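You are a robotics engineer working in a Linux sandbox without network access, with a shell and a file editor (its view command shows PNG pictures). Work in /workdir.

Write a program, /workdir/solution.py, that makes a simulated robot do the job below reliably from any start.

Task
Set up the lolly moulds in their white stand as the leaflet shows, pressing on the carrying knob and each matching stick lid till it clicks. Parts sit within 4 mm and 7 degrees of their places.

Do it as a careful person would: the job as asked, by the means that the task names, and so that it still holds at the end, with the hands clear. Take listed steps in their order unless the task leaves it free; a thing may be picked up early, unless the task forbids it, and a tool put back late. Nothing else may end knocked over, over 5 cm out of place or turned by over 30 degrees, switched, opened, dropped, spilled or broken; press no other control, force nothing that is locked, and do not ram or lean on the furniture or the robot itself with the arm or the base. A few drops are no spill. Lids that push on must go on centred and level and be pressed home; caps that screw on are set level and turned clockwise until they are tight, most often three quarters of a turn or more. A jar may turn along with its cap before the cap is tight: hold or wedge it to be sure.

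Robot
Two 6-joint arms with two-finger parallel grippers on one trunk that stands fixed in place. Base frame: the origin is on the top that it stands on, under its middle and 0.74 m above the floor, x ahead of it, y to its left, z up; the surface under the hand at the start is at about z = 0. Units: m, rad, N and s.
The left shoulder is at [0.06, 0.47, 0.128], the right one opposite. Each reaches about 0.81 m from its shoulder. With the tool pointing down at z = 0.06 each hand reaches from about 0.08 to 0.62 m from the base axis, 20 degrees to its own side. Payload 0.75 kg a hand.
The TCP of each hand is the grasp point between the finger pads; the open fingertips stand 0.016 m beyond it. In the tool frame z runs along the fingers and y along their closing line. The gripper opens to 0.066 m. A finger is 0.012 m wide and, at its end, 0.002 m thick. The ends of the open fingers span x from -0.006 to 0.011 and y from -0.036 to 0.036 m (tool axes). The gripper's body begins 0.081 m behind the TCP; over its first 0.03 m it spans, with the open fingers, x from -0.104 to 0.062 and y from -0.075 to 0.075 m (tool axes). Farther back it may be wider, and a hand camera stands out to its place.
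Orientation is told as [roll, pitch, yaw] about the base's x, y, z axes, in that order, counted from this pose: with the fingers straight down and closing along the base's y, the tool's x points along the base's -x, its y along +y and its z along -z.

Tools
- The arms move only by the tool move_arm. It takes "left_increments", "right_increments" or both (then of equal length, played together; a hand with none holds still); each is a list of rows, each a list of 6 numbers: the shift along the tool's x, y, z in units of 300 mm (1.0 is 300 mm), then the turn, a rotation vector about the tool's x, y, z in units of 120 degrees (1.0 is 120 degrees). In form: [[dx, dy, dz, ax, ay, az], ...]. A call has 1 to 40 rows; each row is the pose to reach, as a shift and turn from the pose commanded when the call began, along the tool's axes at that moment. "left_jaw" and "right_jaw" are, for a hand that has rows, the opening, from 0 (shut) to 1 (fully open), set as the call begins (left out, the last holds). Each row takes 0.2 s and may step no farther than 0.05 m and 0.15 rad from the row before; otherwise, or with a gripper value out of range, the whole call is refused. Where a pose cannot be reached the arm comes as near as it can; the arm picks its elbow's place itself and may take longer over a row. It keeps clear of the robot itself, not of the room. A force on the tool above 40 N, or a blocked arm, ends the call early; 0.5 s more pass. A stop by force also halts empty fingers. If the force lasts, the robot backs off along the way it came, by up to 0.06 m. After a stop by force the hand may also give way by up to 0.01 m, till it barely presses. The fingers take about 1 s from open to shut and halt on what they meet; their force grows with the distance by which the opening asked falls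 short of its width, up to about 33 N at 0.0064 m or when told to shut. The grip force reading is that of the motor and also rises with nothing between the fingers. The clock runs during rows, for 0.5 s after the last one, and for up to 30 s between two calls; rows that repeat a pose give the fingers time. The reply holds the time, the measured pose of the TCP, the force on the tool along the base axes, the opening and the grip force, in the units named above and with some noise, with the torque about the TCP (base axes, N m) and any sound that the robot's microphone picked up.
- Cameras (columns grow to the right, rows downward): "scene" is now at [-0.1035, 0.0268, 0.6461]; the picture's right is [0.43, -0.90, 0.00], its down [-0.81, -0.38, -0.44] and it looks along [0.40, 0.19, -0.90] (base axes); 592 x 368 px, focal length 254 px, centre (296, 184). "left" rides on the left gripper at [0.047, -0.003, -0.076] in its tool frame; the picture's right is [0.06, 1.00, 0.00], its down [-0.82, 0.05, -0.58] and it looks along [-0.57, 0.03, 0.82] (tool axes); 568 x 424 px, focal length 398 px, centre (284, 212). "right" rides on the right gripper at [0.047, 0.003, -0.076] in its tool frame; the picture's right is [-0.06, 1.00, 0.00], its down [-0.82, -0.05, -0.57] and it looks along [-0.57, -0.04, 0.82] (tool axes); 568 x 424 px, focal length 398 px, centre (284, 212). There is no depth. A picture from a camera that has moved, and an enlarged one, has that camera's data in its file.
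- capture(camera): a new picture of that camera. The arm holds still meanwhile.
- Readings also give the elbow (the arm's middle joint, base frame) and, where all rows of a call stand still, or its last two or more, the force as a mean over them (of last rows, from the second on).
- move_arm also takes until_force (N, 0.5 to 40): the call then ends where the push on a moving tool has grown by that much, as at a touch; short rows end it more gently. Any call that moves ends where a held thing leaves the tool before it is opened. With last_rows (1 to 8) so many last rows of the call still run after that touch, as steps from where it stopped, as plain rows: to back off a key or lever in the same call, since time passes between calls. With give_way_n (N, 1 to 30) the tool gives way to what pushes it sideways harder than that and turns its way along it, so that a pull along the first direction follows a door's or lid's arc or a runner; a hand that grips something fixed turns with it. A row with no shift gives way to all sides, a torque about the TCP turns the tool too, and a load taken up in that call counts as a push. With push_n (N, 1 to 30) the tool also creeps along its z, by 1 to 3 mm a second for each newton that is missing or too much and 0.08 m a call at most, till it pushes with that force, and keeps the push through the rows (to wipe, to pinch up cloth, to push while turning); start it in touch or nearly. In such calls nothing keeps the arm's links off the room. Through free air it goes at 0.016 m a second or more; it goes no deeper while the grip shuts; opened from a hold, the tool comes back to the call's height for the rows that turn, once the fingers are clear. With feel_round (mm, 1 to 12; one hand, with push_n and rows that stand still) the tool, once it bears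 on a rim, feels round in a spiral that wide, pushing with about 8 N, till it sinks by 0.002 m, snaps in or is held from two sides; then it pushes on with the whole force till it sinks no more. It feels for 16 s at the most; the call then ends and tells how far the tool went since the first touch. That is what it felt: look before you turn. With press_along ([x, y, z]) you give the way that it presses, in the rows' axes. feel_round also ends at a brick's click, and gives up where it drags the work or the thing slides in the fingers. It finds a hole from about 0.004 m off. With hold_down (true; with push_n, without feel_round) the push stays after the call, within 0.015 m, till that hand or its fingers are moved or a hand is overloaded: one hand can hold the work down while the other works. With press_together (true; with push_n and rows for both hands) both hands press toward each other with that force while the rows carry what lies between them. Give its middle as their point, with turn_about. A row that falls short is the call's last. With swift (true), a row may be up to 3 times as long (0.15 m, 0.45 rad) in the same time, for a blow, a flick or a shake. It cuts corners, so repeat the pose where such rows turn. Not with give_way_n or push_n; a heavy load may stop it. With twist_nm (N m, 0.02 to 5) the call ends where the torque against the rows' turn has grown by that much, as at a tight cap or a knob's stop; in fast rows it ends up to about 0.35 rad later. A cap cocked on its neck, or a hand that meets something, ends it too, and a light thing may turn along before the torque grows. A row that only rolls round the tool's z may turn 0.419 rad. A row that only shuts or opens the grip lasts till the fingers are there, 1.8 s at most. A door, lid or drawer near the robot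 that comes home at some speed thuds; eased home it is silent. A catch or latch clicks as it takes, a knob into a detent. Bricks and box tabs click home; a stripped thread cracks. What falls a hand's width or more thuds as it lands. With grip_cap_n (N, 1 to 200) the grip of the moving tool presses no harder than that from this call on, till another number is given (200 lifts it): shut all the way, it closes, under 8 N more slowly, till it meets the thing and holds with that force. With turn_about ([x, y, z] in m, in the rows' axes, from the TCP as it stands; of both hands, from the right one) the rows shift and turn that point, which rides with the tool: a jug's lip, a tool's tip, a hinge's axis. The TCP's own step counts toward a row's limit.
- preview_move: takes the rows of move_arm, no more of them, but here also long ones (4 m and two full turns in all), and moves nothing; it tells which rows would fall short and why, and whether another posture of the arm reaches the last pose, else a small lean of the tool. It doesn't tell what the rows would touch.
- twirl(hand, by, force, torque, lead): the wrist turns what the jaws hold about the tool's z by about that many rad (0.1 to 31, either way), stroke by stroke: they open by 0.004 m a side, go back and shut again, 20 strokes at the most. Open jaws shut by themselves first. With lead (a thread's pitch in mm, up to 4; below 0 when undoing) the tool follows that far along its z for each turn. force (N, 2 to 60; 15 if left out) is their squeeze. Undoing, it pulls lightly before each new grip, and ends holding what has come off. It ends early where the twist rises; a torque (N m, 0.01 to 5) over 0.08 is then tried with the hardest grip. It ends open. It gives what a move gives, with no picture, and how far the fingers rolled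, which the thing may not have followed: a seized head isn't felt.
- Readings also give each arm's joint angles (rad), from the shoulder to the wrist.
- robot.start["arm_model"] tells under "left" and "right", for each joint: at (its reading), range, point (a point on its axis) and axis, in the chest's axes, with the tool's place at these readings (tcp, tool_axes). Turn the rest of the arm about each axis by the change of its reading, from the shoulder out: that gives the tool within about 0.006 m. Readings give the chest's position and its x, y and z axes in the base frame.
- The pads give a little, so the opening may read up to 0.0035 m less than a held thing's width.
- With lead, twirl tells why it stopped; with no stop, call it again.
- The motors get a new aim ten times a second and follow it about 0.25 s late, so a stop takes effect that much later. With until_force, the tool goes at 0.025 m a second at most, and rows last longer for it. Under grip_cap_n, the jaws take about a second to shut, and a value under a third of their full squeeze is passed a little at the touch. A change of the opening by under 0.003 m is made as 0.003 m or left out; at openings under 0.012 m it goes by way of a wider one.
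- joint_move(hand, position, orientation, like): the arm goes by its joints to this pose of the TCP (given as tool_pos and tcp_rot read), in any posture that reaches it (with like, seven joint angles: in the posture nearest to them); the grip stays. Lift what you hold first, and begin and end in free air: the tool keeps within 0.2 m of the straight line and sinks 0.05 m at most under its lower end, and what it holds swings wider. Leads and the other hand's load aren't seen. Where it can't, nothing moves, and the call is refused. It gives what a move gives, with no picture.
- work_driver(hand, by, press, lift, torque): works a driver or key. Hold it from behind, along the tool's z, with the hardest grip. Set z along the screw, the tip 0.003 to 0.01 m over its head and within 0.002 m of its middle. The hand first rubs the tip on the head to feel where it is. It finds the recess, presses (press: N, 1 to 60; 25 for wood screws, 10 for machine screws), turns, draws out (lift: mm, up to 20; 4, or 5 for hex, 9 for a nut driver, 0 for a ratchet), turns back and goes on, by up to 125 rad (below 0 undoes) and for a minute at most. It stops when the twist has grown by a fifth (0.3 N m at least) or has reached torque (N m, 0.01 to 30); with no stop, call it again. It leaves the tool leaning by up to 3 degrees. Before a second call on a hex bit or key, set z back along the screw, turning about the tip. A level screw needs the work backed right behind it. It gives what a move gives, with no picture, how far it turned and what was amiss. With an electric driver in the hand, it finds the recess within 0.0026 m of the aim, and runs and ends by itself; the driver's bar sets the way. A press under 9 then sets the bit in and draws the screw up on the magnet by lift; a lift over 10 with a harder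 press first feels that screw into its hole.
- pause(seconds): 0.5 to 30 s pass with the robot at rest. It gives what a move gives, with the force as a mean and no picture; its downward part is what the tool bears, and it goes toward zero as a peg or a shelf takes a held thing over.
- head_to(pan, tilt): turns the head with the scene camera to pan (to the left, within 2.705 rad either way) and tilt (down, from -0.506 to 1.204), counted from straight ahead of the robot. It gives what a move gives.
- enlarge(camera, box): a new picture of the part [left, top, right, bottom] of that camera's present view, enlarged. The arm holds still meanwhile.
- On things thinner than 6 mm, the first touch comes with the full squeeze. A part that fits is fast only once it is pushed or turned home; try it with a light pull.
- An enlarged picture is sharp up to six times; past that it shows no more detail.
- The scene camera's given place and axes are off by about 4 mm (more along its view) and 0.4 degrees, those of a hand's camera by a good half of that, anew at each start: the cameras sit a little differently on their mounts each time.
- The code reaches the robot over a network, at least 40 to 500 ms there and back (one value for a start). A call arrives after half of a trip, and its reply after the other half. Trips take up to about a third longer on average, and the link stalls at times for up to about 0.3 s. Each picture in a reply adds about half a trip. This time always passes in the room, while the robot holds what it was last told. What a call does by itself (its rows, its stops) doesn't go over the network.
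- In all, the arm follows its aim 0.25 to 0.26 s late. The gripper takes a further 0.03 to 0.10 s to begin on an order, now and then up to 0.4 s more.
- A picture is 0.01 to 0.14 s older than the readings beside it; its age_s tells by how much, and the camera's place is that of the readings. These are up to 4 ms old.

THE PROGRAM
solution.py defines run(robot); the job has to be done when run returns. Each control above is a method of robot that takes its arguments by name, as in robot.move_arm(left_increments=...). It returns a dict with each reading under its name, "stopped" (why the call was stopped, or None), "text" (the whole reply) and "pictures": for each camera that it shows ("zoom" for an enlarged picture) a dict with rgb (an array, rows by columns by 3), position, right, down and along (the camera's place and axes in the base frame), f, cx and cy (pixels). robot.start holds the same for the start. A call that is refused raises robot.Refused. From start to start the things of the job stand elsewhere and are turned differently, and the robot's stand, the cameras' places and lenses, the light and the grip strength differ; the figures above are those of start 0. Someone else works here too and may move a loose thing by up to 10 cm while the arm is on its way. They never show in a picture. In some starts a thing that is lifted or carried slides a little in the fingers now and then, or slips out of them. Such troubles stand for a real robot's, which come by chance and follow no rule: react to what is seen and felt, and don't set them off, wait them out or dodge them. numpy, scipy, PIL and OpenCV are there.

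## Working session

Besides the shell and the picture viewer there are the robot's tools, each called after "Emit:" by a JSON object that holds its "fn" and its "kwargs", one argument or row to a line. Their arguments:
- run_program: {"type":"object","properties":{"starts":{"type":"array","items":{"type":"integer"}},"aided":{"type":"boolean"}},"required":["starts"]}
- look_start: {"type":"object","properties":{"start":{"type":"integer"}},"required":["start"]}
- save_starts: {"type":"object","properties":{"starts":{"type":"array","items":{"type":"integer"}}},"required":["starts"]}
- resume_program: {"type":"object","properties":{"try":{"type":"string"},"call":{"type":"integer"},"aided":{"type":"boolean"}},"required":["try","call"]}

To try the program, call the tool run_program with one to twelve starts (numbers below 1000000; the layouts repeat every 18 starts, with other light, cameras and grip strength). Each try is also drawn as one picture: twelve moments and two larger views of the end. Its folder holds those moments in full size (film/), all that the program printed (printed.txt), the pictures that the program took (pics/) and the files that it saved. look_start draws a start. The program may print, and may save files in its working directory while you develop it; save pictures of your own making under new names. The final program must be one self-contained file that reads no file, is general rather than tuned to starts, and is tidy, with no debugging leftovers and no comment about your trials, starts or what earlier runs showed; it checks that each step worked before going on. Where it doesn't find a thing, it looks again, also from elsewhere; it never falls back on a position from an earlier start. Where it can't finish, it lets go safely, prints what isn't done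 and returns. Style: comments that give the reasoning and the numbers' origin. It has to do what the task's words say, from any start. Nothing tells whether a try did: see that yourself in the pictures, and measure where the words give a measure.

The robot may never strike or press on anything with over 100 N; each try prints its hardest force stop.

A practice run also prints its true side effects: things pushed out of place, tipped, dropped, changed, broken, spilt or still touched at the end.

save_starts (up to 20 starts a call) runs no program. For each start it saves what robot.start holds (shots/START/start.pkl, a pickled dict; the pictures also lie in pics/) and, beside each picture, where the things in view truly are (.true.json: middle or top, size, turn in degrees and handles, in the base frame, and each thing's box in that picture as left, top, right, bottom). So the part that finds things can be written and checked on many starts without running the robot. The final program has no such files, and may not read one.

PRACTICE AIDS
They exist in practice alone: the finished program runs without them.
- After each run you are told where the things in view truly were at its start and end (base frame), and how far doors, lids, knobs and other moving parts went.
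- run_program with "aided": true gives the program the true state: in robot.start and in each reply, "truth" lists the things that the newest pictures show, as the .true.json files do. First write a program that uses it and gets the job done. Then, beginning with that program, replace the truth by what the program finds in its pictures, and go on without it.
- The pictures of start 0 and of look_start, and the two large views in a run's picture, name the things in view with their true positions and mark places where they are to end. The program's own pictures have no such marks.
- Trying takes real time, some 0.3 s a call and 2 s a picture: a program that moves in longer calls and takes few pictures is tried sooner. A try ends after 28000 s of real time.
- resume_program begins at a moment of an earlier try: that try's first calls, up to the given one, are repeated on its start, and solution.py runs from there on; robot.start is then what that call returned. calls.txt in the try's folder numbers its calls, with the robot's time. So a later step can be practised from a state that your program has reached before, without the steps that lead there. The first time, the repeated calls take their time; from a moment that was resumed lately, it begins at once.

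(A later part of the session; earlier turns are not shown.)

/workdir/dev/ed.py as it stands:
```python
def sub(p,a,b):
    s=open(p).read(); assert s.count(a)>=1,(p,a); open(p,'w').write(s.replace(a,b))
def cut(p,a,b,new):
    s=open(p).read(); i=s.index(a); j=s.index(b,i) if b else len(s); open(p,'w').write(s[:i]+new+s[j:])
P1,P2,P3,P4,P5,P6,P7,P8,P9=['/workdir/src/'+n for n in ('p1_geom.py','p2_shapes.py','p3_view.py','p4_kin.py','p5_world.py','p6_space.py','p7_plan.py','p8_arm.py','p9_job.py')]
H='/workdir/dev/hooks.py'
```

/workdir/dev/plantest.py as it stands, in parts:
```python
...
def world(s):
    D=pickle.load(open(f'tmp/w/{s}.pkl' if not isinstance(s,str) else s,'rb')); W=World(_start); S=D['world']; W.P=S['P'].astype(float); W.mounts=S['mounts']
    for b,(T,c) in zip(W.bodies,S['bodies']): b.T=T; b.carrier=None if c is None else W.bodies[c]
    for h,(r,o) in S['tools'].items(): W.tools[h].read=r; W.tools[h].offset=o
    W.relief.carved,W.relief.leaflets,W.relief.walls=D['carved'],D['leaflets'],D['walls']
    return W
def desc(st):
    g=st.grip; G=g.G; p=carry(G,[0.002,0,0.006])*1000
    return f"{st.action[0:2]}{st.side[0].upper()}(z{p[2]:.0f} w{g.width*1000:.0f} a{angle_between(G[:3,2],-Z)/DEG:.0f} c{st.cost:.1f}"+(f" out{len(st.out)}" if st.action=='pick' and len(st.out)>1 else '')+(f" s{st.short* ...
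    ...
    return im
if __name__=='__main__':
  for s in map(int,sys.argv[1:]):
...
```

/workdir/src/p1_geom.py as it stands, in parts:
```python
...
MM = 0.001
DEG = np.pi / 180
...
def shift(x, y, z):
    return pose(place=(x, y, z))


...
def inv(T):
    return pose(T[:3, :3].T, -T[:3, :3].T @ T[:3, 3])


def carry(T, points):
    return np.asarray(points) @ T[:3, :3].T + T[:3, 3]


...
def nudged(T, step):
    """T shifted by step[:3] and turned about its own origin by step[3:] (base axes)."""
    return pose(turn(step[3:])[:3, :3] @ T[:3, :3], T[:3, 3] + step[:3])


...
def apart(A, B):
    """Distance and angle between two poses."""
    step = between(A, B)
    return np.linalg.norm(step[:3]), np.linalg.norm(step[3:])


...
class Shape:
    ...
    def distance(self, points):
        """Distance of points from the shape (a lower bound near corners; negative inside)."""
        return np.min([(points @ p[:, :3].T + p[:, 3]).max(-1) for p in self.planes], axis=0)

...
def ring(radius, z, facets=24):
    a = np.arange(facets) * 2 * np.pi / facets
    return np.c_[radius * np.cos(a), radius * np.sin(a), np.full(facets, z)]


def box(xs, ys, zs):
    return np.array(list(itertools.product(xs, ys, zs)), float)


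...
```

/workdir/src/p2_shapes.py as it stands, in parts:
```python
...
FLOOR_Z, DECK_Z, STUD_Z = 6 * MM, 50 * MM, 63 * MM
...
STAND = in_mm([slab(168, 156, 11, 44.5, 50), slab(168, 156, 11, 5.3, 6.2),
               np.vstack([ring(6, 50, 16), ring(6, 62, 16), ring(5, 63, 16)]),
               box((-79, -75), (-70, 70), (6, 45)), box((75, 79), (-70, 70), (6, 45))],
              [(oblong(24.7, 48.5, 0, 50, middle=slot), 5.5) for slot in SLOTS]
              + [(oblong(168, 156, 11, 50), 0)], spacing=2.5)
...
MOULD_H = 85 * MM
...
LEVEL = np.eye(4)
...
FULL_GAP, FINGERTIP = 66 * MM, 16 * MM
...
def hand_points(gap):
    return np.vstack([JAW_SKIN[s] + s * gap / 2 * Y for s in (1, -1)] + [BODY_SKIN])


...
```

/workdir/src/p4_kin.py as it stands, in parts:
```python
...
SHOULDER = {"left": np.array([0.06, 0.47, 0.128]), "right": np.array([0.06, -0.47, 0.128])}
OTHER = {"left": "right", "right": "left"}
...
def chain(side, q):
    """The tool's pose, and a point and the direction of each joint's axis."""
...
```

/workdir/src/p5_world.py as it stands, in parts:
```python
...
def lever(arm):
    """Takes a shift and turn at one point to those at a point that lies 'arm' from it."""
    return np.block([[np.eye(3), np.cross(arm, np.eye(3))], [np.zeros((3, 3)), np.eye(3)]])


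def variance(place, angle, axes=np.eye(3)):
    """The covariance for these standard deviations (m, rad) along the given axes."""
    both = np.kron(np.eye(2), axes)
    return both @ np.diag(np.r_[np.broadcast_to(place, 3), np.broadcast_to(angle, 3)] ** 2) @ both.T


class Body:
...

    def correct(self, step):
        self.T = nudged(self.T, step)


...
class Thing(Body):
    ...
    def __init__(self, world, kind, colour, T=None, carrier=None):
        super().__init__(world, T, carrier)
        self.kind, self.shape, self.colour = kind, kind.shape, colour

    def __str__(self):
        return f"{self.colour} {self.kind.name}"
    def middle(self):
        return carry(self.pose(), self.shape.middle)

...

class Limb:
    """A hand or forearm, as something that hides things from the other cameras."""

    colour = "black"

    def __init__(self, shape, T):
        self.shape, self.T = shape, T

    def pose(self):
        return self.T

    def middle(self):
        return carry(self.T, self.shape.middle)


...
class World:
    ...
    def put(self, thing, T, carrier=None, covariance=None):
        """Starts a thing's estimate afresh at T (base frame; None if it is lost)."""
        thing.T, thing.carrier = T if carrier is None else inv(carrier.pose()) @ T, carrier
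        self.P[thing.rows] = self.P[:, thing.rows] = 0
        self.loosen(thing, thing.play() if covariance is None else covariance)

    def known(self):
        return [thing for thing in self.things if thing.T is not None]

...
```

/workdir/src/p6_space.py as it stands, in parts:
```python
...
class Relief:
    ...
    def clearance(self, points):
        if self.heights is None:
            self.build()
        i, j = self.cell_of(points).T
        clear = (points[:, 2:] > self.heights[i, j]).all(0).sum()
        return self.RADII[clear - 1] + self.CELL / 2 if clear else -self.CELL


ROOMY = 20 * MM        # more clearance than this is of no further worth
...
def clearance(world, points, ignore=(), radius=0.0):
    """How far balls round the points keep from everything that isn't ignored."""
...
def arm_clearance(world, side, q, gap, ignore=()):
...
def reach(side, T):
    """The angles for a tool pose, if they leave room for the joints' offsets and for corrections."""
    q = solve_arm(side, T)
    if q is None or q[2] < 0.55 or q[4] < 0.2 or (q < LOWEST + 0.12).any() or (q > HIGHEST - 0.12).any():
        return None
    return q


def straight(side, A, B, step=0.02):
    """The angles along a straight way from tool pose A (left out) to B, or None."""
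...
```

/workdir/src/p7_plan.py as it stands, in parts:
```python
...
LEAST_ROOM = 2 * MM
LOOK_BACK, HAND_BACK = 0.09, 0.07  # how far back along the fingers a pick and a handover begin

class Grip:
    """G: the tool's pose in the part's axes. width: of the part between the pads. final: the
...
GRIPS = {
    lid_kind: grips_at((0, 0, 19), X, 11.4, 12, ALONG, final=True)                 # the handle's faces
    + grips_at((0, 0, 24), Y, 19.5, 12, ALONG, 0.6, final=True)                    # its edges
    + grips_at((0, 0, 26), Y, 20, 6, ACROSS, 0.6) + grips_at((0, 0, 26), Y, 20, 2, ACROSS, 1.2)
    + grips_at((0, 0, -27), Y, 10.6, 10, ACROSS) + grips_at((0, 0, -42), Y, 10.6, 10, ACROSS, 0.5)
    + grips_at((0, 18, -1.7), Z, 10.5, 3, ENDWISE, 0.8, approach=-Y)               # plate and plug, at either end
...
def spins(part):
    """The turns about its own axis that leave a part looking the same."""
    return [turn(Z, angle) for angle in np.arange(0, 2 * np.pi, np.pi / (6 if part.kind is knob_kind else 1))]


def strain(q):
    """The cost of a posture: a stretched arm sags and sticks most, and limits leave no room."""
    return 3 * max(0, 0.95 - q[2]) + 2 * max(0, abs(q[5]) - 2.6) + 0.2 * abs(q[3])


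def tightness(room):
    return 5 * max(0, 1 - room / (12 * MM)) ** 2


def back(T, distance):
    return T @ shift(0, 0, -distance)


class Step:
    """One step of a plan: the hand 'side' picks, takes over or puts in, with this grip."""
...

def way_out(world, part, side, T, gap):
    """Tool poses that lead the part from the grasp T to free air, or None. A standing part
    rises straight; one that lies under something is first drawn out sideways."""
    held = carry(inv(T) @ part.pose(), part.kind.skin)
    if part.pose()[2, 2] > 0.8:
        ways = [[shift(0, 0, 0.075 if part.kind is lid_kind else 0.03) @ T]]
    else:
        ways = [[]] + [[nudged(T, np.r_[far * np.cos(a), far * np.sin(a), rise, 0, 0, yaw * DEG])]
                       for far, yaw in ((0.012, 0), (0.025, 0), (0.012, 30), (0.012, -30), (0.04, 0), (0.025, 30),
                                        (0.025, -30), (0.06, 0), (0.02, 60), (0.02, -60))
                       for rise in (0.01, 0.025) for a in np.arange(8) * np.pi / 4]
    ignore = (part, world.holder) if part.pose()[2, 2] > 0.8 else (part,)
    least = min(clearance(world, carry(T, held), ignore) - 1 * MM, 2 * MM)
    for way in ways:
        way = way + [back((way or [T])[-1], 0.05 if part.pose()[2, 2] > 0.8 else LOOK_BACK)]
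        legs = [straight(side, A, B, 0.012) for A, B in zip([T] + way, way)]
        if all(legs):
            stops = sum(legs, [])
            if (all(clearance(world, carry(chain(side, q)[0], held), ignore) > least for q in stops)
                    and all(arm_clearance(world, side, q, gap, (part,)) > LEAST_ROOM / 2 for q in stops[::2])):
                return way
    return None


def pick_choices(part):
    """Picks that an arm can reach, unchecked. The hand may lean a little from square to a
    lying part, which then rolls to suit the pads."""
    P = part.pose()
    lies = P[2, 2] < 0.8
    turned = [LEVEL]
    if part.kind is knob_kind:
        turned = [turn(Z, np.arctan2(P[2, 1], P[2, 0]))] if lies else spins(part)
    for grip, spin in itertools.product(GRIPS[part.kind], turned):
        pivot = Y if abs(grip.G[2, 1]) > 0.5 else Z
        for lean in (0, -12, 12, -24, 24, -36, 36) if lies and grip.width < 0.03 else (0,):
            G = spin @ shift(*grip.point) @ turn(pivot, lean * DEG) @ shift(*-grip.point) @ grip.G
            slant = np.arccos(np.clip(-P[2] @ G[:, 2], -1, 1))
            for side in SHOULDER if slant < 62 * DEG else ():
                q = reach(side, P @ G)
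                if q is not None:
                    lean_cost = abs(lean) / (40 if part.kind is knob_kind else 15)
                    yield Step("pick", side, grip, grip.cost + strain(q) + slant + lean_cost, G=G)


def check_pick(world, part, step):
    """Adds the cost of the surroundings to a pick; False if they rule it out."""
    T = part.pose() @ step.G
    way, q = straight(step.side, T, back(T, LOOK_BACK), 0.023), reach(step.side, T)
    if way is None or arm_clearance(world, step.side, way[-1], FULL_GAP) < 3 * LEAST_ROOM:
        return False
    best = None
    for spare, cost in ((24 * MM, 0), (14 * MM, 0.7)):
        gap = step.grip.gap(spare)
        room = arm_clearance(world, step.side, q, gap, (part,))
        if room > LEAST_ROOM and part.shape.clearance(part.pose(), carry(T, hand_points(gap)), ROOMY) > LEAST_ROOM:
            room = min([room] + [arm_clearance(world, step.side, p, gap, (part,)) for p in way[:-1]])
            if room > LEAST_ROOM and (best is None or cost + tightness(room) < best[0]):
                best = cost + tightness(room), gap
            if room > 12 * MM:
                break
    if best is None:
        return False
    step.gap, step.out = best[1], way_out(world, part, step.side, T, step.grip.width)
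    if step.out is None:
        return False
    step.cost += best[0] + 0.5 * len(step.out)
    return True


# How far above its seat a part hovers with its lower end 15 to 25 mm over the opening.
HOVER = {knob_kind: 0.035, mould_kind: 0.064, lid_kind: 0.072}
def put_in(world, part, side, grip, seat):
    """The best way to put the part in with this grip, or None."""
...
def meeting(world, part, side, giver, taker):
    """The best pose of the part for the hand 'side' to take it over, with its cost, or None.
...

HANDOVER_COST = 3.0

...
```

```bash
cd /workdir; cat > tmp/e.py <<'EOF'
import sys; sys.path[:0]=['dev']
from ed import *
sub(P7,'''LOOK_BACK, HAND_BACK = 0.09, 0.07  # how far back along the fingers a pick and a handover begin''',
'''LOOK_BACKS = (0.09, 0.06)  # how far back along the fingers a pick begins; the second if reach is short
HAND_BACK = 0.07           # the same for a handover''')
cut(P7,'def way_out(','def pick_choices','''def way_out(world, part, side, T, gap, far):
    """Tool poses that lead the part from the grasp T to free air, or None. A standing part
    rises straight; one that lies under something is first drawn out sideways."""
    held, stands = carry(inv(T) @ part.pose(), part.kind.skin), part.pose()[2, 2] > 0.8
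    if stands:
        sunk = part.kind is lid_kind or part.pose()[2, 3] > FLOOR_Z / 2
        ways, far, ignore = [[shift(0, 0, 0.075 if sunk else 0.03) @ T]], 0.04, (part, world.holder, world.stand)
    else:
        ways = [[]] + [[nudged(T, np.r_[out * np.cos(a), out * np.sin(a), rise, 0, 0, yaw * DEG])]
                       for out, yaw in ((0.012, 0), (0.025, 0), (0.012, 30), (0.012, -30), (0.04, 0), (0.025, 30),
                                        (0.025, -30), (0.06, 0), (0.02, 60), (0.02, -60))
                       for rise in (0.01, 0.025) for a in np.arange(8) * np.pi / 4]
        ignore = (part,)
    least = min(clearance(world, carry(T, held), ignore) - 1 * MM, 2 * MM)
    for way in ways:
        way = way + [back((way or [T])[-1], far)]
        legs = [straight(side, A, B, 0.012) for A, B in zip([T] + way, way)]
        if all(legs):
            stops = sum(legs, [])
            if (all(clearance(world, carry(chain(side, q)[0], held), ignore) > least for q in stops)
                    and all(arm_clearance(world, side, q, gap, (part,)) > LEAST_ROOM / 2 for q in stops[::2])):
                return way
    return None


''')
cut(P7,'def check_pick','# How far above its seat','''def check_pick(world, part, step):
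    """Adds the cost of the surroundings to a pick; False if they rule it out."""
    T, best = part.pose() @ step.G, None
    for spare, cost in ((24 * MM, 0), (14 * MM, 0.7)):
        gap = step.grip.gap(spare)
        room = arm_clearance(world, step.side, reach(step.side, T), gap, (part,))
        if room < LEAST_ROOM or part.shape.clearance(part.pose(), carry(T, hand_points(gap)), ROOMY) < LEAST_ROOM:
            continue
        for far in LOOK_BACKS:
            way = straight(step.side, T, back(T, far), 0.023)
            rooms = [arm_clearance(world, step.side, q, gap, (part,)) for q in way] if way else [0]
            if min(rooms) > LEAST_ROOM and rooms[-1] > 3 * LEAST_ROOM:
                option = cost + tightness(min(room, *rooms)) + 20 * (LOOK_BACKS[0] - far), gap, far
                best = min(best or option, option)
                break
        if best and best[0] < 0.7:
            break
    if best is None:
        return False
    cost, step.gap, step.far = best
    step.out = way_out(world, part, step.side, T, step.grip.width, step.far)
    step.cost += cost + 0.5 * len(step.out or ())
    return step.out is not None


''')
cut(P7,'HANDOVER_COST = 3.0',None,'''HANDOVER_COST, LAYING_COST = 3.0, 12.0


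def endings_for(world, part, seat):
    return {(side, grip): put_in(world, part, side, grip, seat) for side in SHOULDER for grip in GRIPS[part.kind]}


def plan(world, part, seat, endings, held=None):
    """The cheapest steps from where the part lies, or from held = (side, grip), to its seat or,
    failing that, to a free spot; None if it can't be taken. It is an A* search in which the
    dear checks are made last."""
    if held and endings:
        endings = {**endings, held: put_in(world, part, *held, seat)}
    cheapest = {side: min((step.cost for step in endings.values() if step and step.side == side), default=np.inf)
                for side in SHOULDER}
    queue, count, done = [], itertools.count(), set()

    def offer(spent, steps, checked):
        last = steps[-1]
        ending = endings.get((last.side, last.grip))
        to_come = 0 if last.action in ("put", "lay") else min(
            ending.cost if ending else np.inf, HANDOVER_COST + cheapest[OTHER[last.side]],
            2 * HANDOVER_COST + cheapest[last.side], LAYING_COST)
        heapq.heappush(queue, (spent + last.cost + to_come, next(count), spent, steps, checked))

    for step in [Step("hold", *held, 0)] if held else pick_choices(part):
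        # Grips like one that has failed on this part are tried last.
        step.cost += sum(3.0 for side, grip in part.failed if side == step.side and not held
                         and np.allclose(grip.point, step.grip.point) and apart(grip.G, step.grip.G)[1] < 20 * DEG)
        offer(0, [step], step.action == "hold")
    while queue:
        _, _, spent, steps, checked = heapq.heappop(queue)
        last = steps[-1]
        if last.action in ("put", "lay"):
            return steps
        if (last.side, last.grip) in done:
            continue
        if not checked:
            if last.action == "pick":
                checked = check_pick(world, part, last)
            elif found := meeting(world, part, last.side, steps[-2].grip, last.turned):
                checked, last.cost, last.place = True, last.cost + found[0], found[1]
            if checked:
                offer(spent, steps, True)
            continue
        done.add((last.side, last.grip))
        spent += last.cost
        offer(spent, steps + [endings.get((last.side, last.grip)) or Step("lay", last.side, last.grip, LAYING_COST)], True)
        side = OTHER[last.side]
        for grip in GRIPS[part.kind] if len(steps) < 3 and min(cheapest.values()) < np.inf else ():
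            if ((endings[side, grip] or len(steps) == 1 and grip.cost < 1.6) and (side, grip) not in done
                    and np.linalg.norm(grip.G[:3, 3] - last.grip.G[:3, 3]) > 0.015):
                for spin in spins(part)[::2 if part.kind is knob_kind else 1]:
                    turned = Grip(spin @ grip.G, grip.width)
                    offer(spent, steps + [Step("take", side, grip, HANDOVER_COST + grip.cost, turned=turned)], False)
    return None


def laying(world, part, side):
    """A tool pose in which the held part can be let go on an open spot that both hands reach,
    as nearly at rest as its grip allows; None if there is none."""
    def crowding(spot):
        free = [clearance(world, ring(radius, 0.02, 12) + spot, (part,), 0.015) > 0 for radius in np.arange(1, 6) * 0.025]
        return np.linalg.norm(spot - (0.26, -0.05, 0)) / 0.1 - (free + [False]).index(False)

    gap = round(min(2 * world.fingers[side][1].T[1, 3] + 14 * MM, FULL_GAP), 3)
    options = []
    spots = sorted(box(np.arange(0.1, 0.5, 0.03), np.arange(-0.3, 0.42, 0.03), [0]), key=crowding)
    for rank, spot in enumerate(spots[:60]):
        for rest, spin in itertools.product((part.kind.rests + part.kind.rare_rests)[::2], spins(part)):
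            T = shift(*spot) @ rest @ spin @ inv(part.T)
            slant = np.arccos(np.clip(-T[2, 2], -1, 1))
            if slant < 62 * DEG:
                drop = max(2 * MM, 4 * MM - carry(T, hand_points(gap))[:, 2].min())
                options.append((0.05 * rank + slant + 100 * drop, shift(0, 0, drop) @ T))
    for _, T in sorted(options, key=lambda option: option[0]):
        way = straight(side, back(T, LOOK_BACKS[1]), T)
        if way and all(arm_clearance(world, side, q, gap, (part,)) > 3 * LEAST_ROOM and clearance(
                world, carry(chain(side, q)[0] @ part.T, part.kind.skin), (part,)) > 0.01 for q in way):
            return T
    return None


# --------------------------------------------------------------------------------------
# The leaflet, and carrying the stand to where the hands have room
# --------------------------------------------------------------------------------------

class Seat:
    """A place to fill: T in the axes of the stand or, for a lid, of the mould in the seat below."""

    def __init__(self, stand, kind, colour, T, below=None):
        self.stand, self.kind, self.colour, self.T, self.below, self.part = stand, kind, colour, T, below, None

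    def __str__(self):
        return f"{self.colour} {self.kind.name}"

    def base(self):
        return self.below.part if self.below and self.below.part else self.stand

    def pose(self):
        return self.base().pose() @ (self.below.T if self.below and not self.below.part else LEVEL) @ self.T


def leaflet_steps(stand):
    """The knob, the moulds of each row, the lids of each row. Seen from above, the colours run
    teal, yellow, pink in one row and back in the other, so either row may count as the first:
    the one farther from the left arm does, and each row is filled from its far end."""
    def nearness(seat):
        return -np.linalg.norm(seat.pose()[:3, 3] - SHOULDER["left"])

    rows = sorted((sorted((Seat(stand, mould_kind, colour, shift(50 * MM * column * row, 43 * MM * row, FLOOR_Z))
                           for column, colour in zip((-1, 0, 1), ("teal", "yellow", "pink"))), key=nearness)
                   for row in (1, -1)), key=lambda seats: sum(map(nearness, seats)))
    lids = [[Seat(stand, lid_kind, seat.colour, shift(0, 0, MOULD_H), seat) for seat in seats] for seats in rows]
    return [[Seat(stand, knob_kind, "white", shift(0, 0, DECK_Z))]] + rows + lids


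def carrying(world, move):
    """The step that carries the stand by its knob, just off the mat, by the shift 'move', or None."""
    knob, best = world.knob, None
    load = [thing for thing in world.known() if thing is world.stand or thing.seated()]
    points = np.vstack([carry(thing.pose(), thing.kind.skin) for thing in load])
    least = min(clearance(world, points, load) - 1 * MM, 6 * MM)
    if any(clearance(world, points + move * k, load) < least for k in np.linspace(0, 1, 2 + int(np.linalg.norm(move) / 0.008))[1:]):
        return None
    for side, grip, spin in itertools.product(SHOULDER, GRIPS[knob_kind], spins(knob)):
        T = knob.pose() @ spin @ grip.G
        way = straight(side, T, shift(*move) @ T, 0.03) if grip.final else None
        if way and (best is None or grip.cost + strain(way[0]) < best.cost):
            ends = [straight(side, A, back(A, LOOK_BACKS[1]), 0.03) for A in (T, shift(*move) @ T)]
            if all(ends):
                gap = grip.gap(14 * MM)
                room = min([arm_clearance(world, side, q, gap, (knob,)) for q in [reach(side, T)] + ends[0]]
                           + [arm_clearance(world, side, q, gap, load) for q in way + ends[1]])
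                cost = grip.cost + strain(way[0]) + tightness(room)
                if room > LEAST_ROOM and (best is None or cost < best.cost):
                    best = Step("carry", side, grip, cost, G=spin @ grip.G, gap=gap, move=move)
    return best


def better_places(world, seats, wanted=()):
    """Shifts of the stand as (gain, shift), best first. An upright hand is at ease from 0.30 to
    0.50 m from its shoulder; and loose parts, the wanted ones most, need 0.1 m of room."""
    places, S = np.array([seat.pose()[:2, 3] for seat in seats]), world.stand.pose()
    loose = [thing for thing in world.known() if thing.loose()]
    middles = np.array([thing.middle() for thing in loose]).reshape(-1, 3) * (1, 1, 0) + (0, 0, DECK_Z)
    weights = np.array([6.0 if thing in wanted else 1.0 for thing in loose])

    def unease(move):
        away = np.array([np.linalg.norm(places + move[:2] - shoulder[:2], axis=1) for shoulder in SHOULDER.values()])
        stretch = np.maximum(np.abs(away - 0.4) - 0.1, 0).min(0) / 0.04
        crowd = np.maximum(0, 1 - STAND.distance(carry(inv(S), middles - move)) / 0.1)
        return (stretch ** 2).max() + weights @ crowd ** 2 + np.linalg.norm(move) / 0.08

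    steps = np.arange(-0.12, 0.121, 0.02)
    return sorted(((unease(np.zeros(3)) - unease(move), move) for move in box(steps, steps, [0])
                   if 0.025 < np.linalg.norm(move) < 0.125), key=lambda option: -option[0])
''')
# world: seated / loose / known
sub(P5,'''        self.kind, self.shape, self.colour = kind, kind.shape, colour
''','''        self.kind, self.shape, self.colour = kind, kind.shape, colour
        self.failed = []  # the (side, grip) of picks that went wrong
''')
cut(P5,'    def correct(self, step):\n        if self.T is not None:','class Limb:','''    def placed(self):
        return self.T is not None and (not self.seated() or self.carrier.placed())

    def seated(self):
        return isinstance(self.carrier, Thing)

    def loose(self):
        return self.carrier is None and self.kind not in (stand_kind, holder_kind)

    def correct(self, step):
        if self.T is not None:
            super().correct(step)

    def play(self):
        """How far it may have been shifted unnoticed, in its carrier's axes."""
        if self.kind.name == "finger":
            return np.zeros((6, 6))
        if self.seated():
            return variance(1.5 * MM, 2.5 * DEG)
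        if self.carrier is not None:  # it can slide between the pads and swing about them
            L = lever(self.T[:3, 3])
            return L @ variance((4 * MM, 1 * MM, 4 * MM), (3 * DEG, 7 * DEG, 5 * DEG)) @ L.T
        rise, tilt = self.kind.slack
        return variance((5 * MM, 5 * MM, rise), (tilt, tilt, 6 * DEG))


''')
sub(P5,"return [thing for thing in self.things if thing.T is not None]","return [thing for thing in self.things if thing.placed()]")
EOF
python3 tmp/e.py
python3 - <<'EOF'
import sys; sys.path[:0]=['/workdir/dev']
from ed import *
cut('/workdir/dev/plantest.py',"if __name__=='__main__':",None,'''def best_plan(W,seat):
    loose=[t for t in W.known() if t.kind is seat.kind and t.colour==seat.colour and t.loose()]
    E=endings_for(W,loose[0],seat.pose())
    if not any(E.values()): return None,loose
    ps=[(sum(x.cost for x in p),i,p,part) for i,part in enumerate(loose) if (p:=plan(W,part,seat.pose(),E))]
    return (min(ps) if ps else None),loose
if __name__=='__main__':
  for s in map(int,sys.argv[1:]):
    W=world(s); print('START',s); t00=time.time(); n=0; steps=leaflet_steps(W.stand); home=W.stand.pose()[:3,3].copy()
    for group in steps:
        for seat in group:
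            t0=time.time(); todo=[x for g in steps for x in g if x.part is None]
            if W.knob.seated():
                for gain,move in better_places(W,todo)[:25]:
                    if gain>1.5 and (st:=carrying(W,move)): W.stand.T=shift(*move)@W.stand.T; print('   shift before',seat,move[:2],'gain %.1f'%gain,desc(st)); break
            best,loose=best_plan(W,seat)
            if best is None and W.knob.seated():
                for gain,move in better_places(W,todo,loose)[:25]:
                    if (st:=carrying(W,move)): W.stand.T=shift(*move)@W.stand.T; print('   forced shift',seat,move[:2],'gain %.1f'%gain); break
                best,loose=best_plan(W,seat)
            if best is None: print('  NONE',seat,'%.1fs'%(time.time()-t0),[t.middle()[:2] for t in loose]); part=loose[0]
            else:
                c,_,p,part=best; n+=len(p)-2
                if c>(5 if seat.kind is mould_kind else 11) or p[-1].action=='lay': print('  ',part,'%.1fs'%(time.time()-t0),*map(desc,p))
            W.put(part,seat.pose(),seat.base()); seat.part=part
    print('  handovers',n,'%.0fs'%(time.time()-t00),'moved %.0f'%(1000*np.linalg.norm(W.stand.pose()[:3,3]-home)))
''')
EOF
export OMP_NUM_THREADS=1 OPENBLAS_NUM_THREADS=1
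(timeout 550 python3 dev/plantest.py 0 1 2 3 4 5 6 7 8 > tmp/p1.txt & timeout 550 python3 dev/plantest.py 9 10 11 12 13 14 15 16 17 > tmp/p2.txt; wait); cat tmp/p1.txt tmp/p2.txt
```

```text
START 0
   white knob 9.3s piL(z70 w17 a75 c4.2) taR(z38 w18 a90 c3.7) taL(z92 w28 a0 c3.4) puL(z92 w28 a0 c0.0)
   forced shift yellow lid [0.02 0.04] gain 0.7
   yellow lid 6.3s piL(z-27 w11 a90 c2.3) laL(z-27 w11 a90 c12.0)
  handovers 7 40s moved 45
START 1
   teal mould 3.2s piR(z76 w24 a45 c3.6 out2) puR(z76 w24 a45 c1.9)
  handovers 7 57s moved 0
START 2
   shift before pink mould [ 0.   -0.04] gain 2.7 caL(z92 w28 a0 c0.0)
  handovers 8 49s moved 40
START 3
   pink mould 3.6s piR(z76 w48 a45 c3.6 out2) puR(z76 w48 a45 c2.4)
   pink mould 4.2s piL(z75 w24 a30 c2.2 out2) puL(z75 w24 a30 c3.0 s12)
   forced shift teal lid [0.   0.04] gain 1.4
   teal lid 6.7s piR(z-2 w10 a90 c4.1 out2) taL(z-2 w10 a90 c4.3) taR(z17 w11 a0 c3.5) puR(z17 w11 a0 c0.9)
  handovers 8 45s moved 40
START 4
   teal lid 7.3s piL(z-42 w11 a105 c4.3) taR(z-2 w10 a90 c4.9) taL(z17 w11 a0 c3.4) puL(z17 w11 a0 c0.9)
   teal lid 2.1s piL(z26 w20 a90 c6.3) taR(z-27 w11 a135 c4.8) taL(z17 w11 a0 c3.8) puL(z17 w11 a0 c0.9)
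  handovers 9 32s moved 0
START 5
  handovers 7 36s moved 0
START 6
   teal mould 10.4s piL(z28 w46 a45 c3.4 out2) taR(z75 w48 a30 c4.4) puR(z75 w48 a30 c1.9)
  handovers 7 45s moved 0
START 7
   teal lid 3.1s piL(z-2 w10 a90 c5.3 out2) taR(z-2 w10 a90 c4.2) taL(z17 w11 a0 c3.4) puL(z17 w11 a0 c0.9)
   yellow lid 5.9s piL(z-2 w10 a90 c2.5) taR(z-2 w10 a90 c4.2) taL(z17 w11 a0 c3.4) puL(z17 w11 a0 c0.9)
  handovers 9 40s moved 0
START 8
   yellow lid 3.6s piR(z-2 w10 a90 c1.7) taL(z-2 w10 a90 c4.2) taR(z17 w11 a30 c4.3) puR(z17 w11 a30 c3.0)
   yellow lid 2.0s piR(z-2 w10 a90 c5.4 out2) laR(z-2 w10 a90 c12.0)
  handovers 7 29s moved 0
START 9
   teal mould 3.2s piL(z24 w22 a45 c3.3 out2) taR(z75 w24 a15 c3.9) puR(z75 w24 a15 c0.9)
   yellow mould 3.0s piL(z75 w24 a30 c2.6 out2) puL(z75 w24 a30 c4.2)
   yellow mould 3.0s piL(z76 w24 a45 c3.2 out2) puL(z76 w24 a45 c4.0)
   shift before yellow lid [-0.04  0.02] gain 1.5 caL(z92 w28 a15 c0.3)
  handovers 8 35s moved 45
START 10
  handovers 6 32s moved 0
START 11
   forced shift teal mould [ 0.   -0.04] gain 0.7
  handovers 7 40s moved 40
START 12
   yellow mould 4.1s piL(z75 w24 a15 c1.7 out2) puL(z75 w24 a15 c3.5)
  handovers 7 62s moved 0
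START 13
   pink lid 2.5s piL(z-2 w10 a90 c2.3) taR(z-2 w10 a90 c4.4) taL(z17 w11 a0 c3.4) puL(z17 w11 a0 c0.9)
  handovers 8 29s moved 0
START 14
   teal mould 3.0s piL(z76 w24 a45 c3.4 out2) puL(z76 w24 a45 c3.9 s12)
   yellow lid 4.1s piL(z-2 w10 a90 c2.3) taR(z-2 w10 a90 c4.4) taL(z17 w11 a0 c3.4) puL(z17 w11 a0 c0.9)
  handovers 8 42s moved 0
START 15
   yellow lid 3.2s piL(z-42 w11 a105 c3.7) taR(z-2 w10 a90 c4.9) taL(z17 w11 a0 c3.4) puL(z17 w11 a0 c0.9)
  handovers 9 41s moved 0
START 16
   shift before teal mould [-0.06  0.06] gain 4.2 caL(z92 w28 a0 c0.0)
   teal lid 3.4s piL(z-2 w10 a90 c3.2 out2) taR(z-2 w10 a90 c4.4) taL(z17 w11 a0 c3.4) puL(z17 w11 a0 c0.9)
  handovers 8 30s moved 85
START 17
   pink mould 3.2s piL(z75 w24 a15 c1.9 out2) puL(z75 w24 a15 c6.0 s24)
  handovers 7 26s moved 0
```

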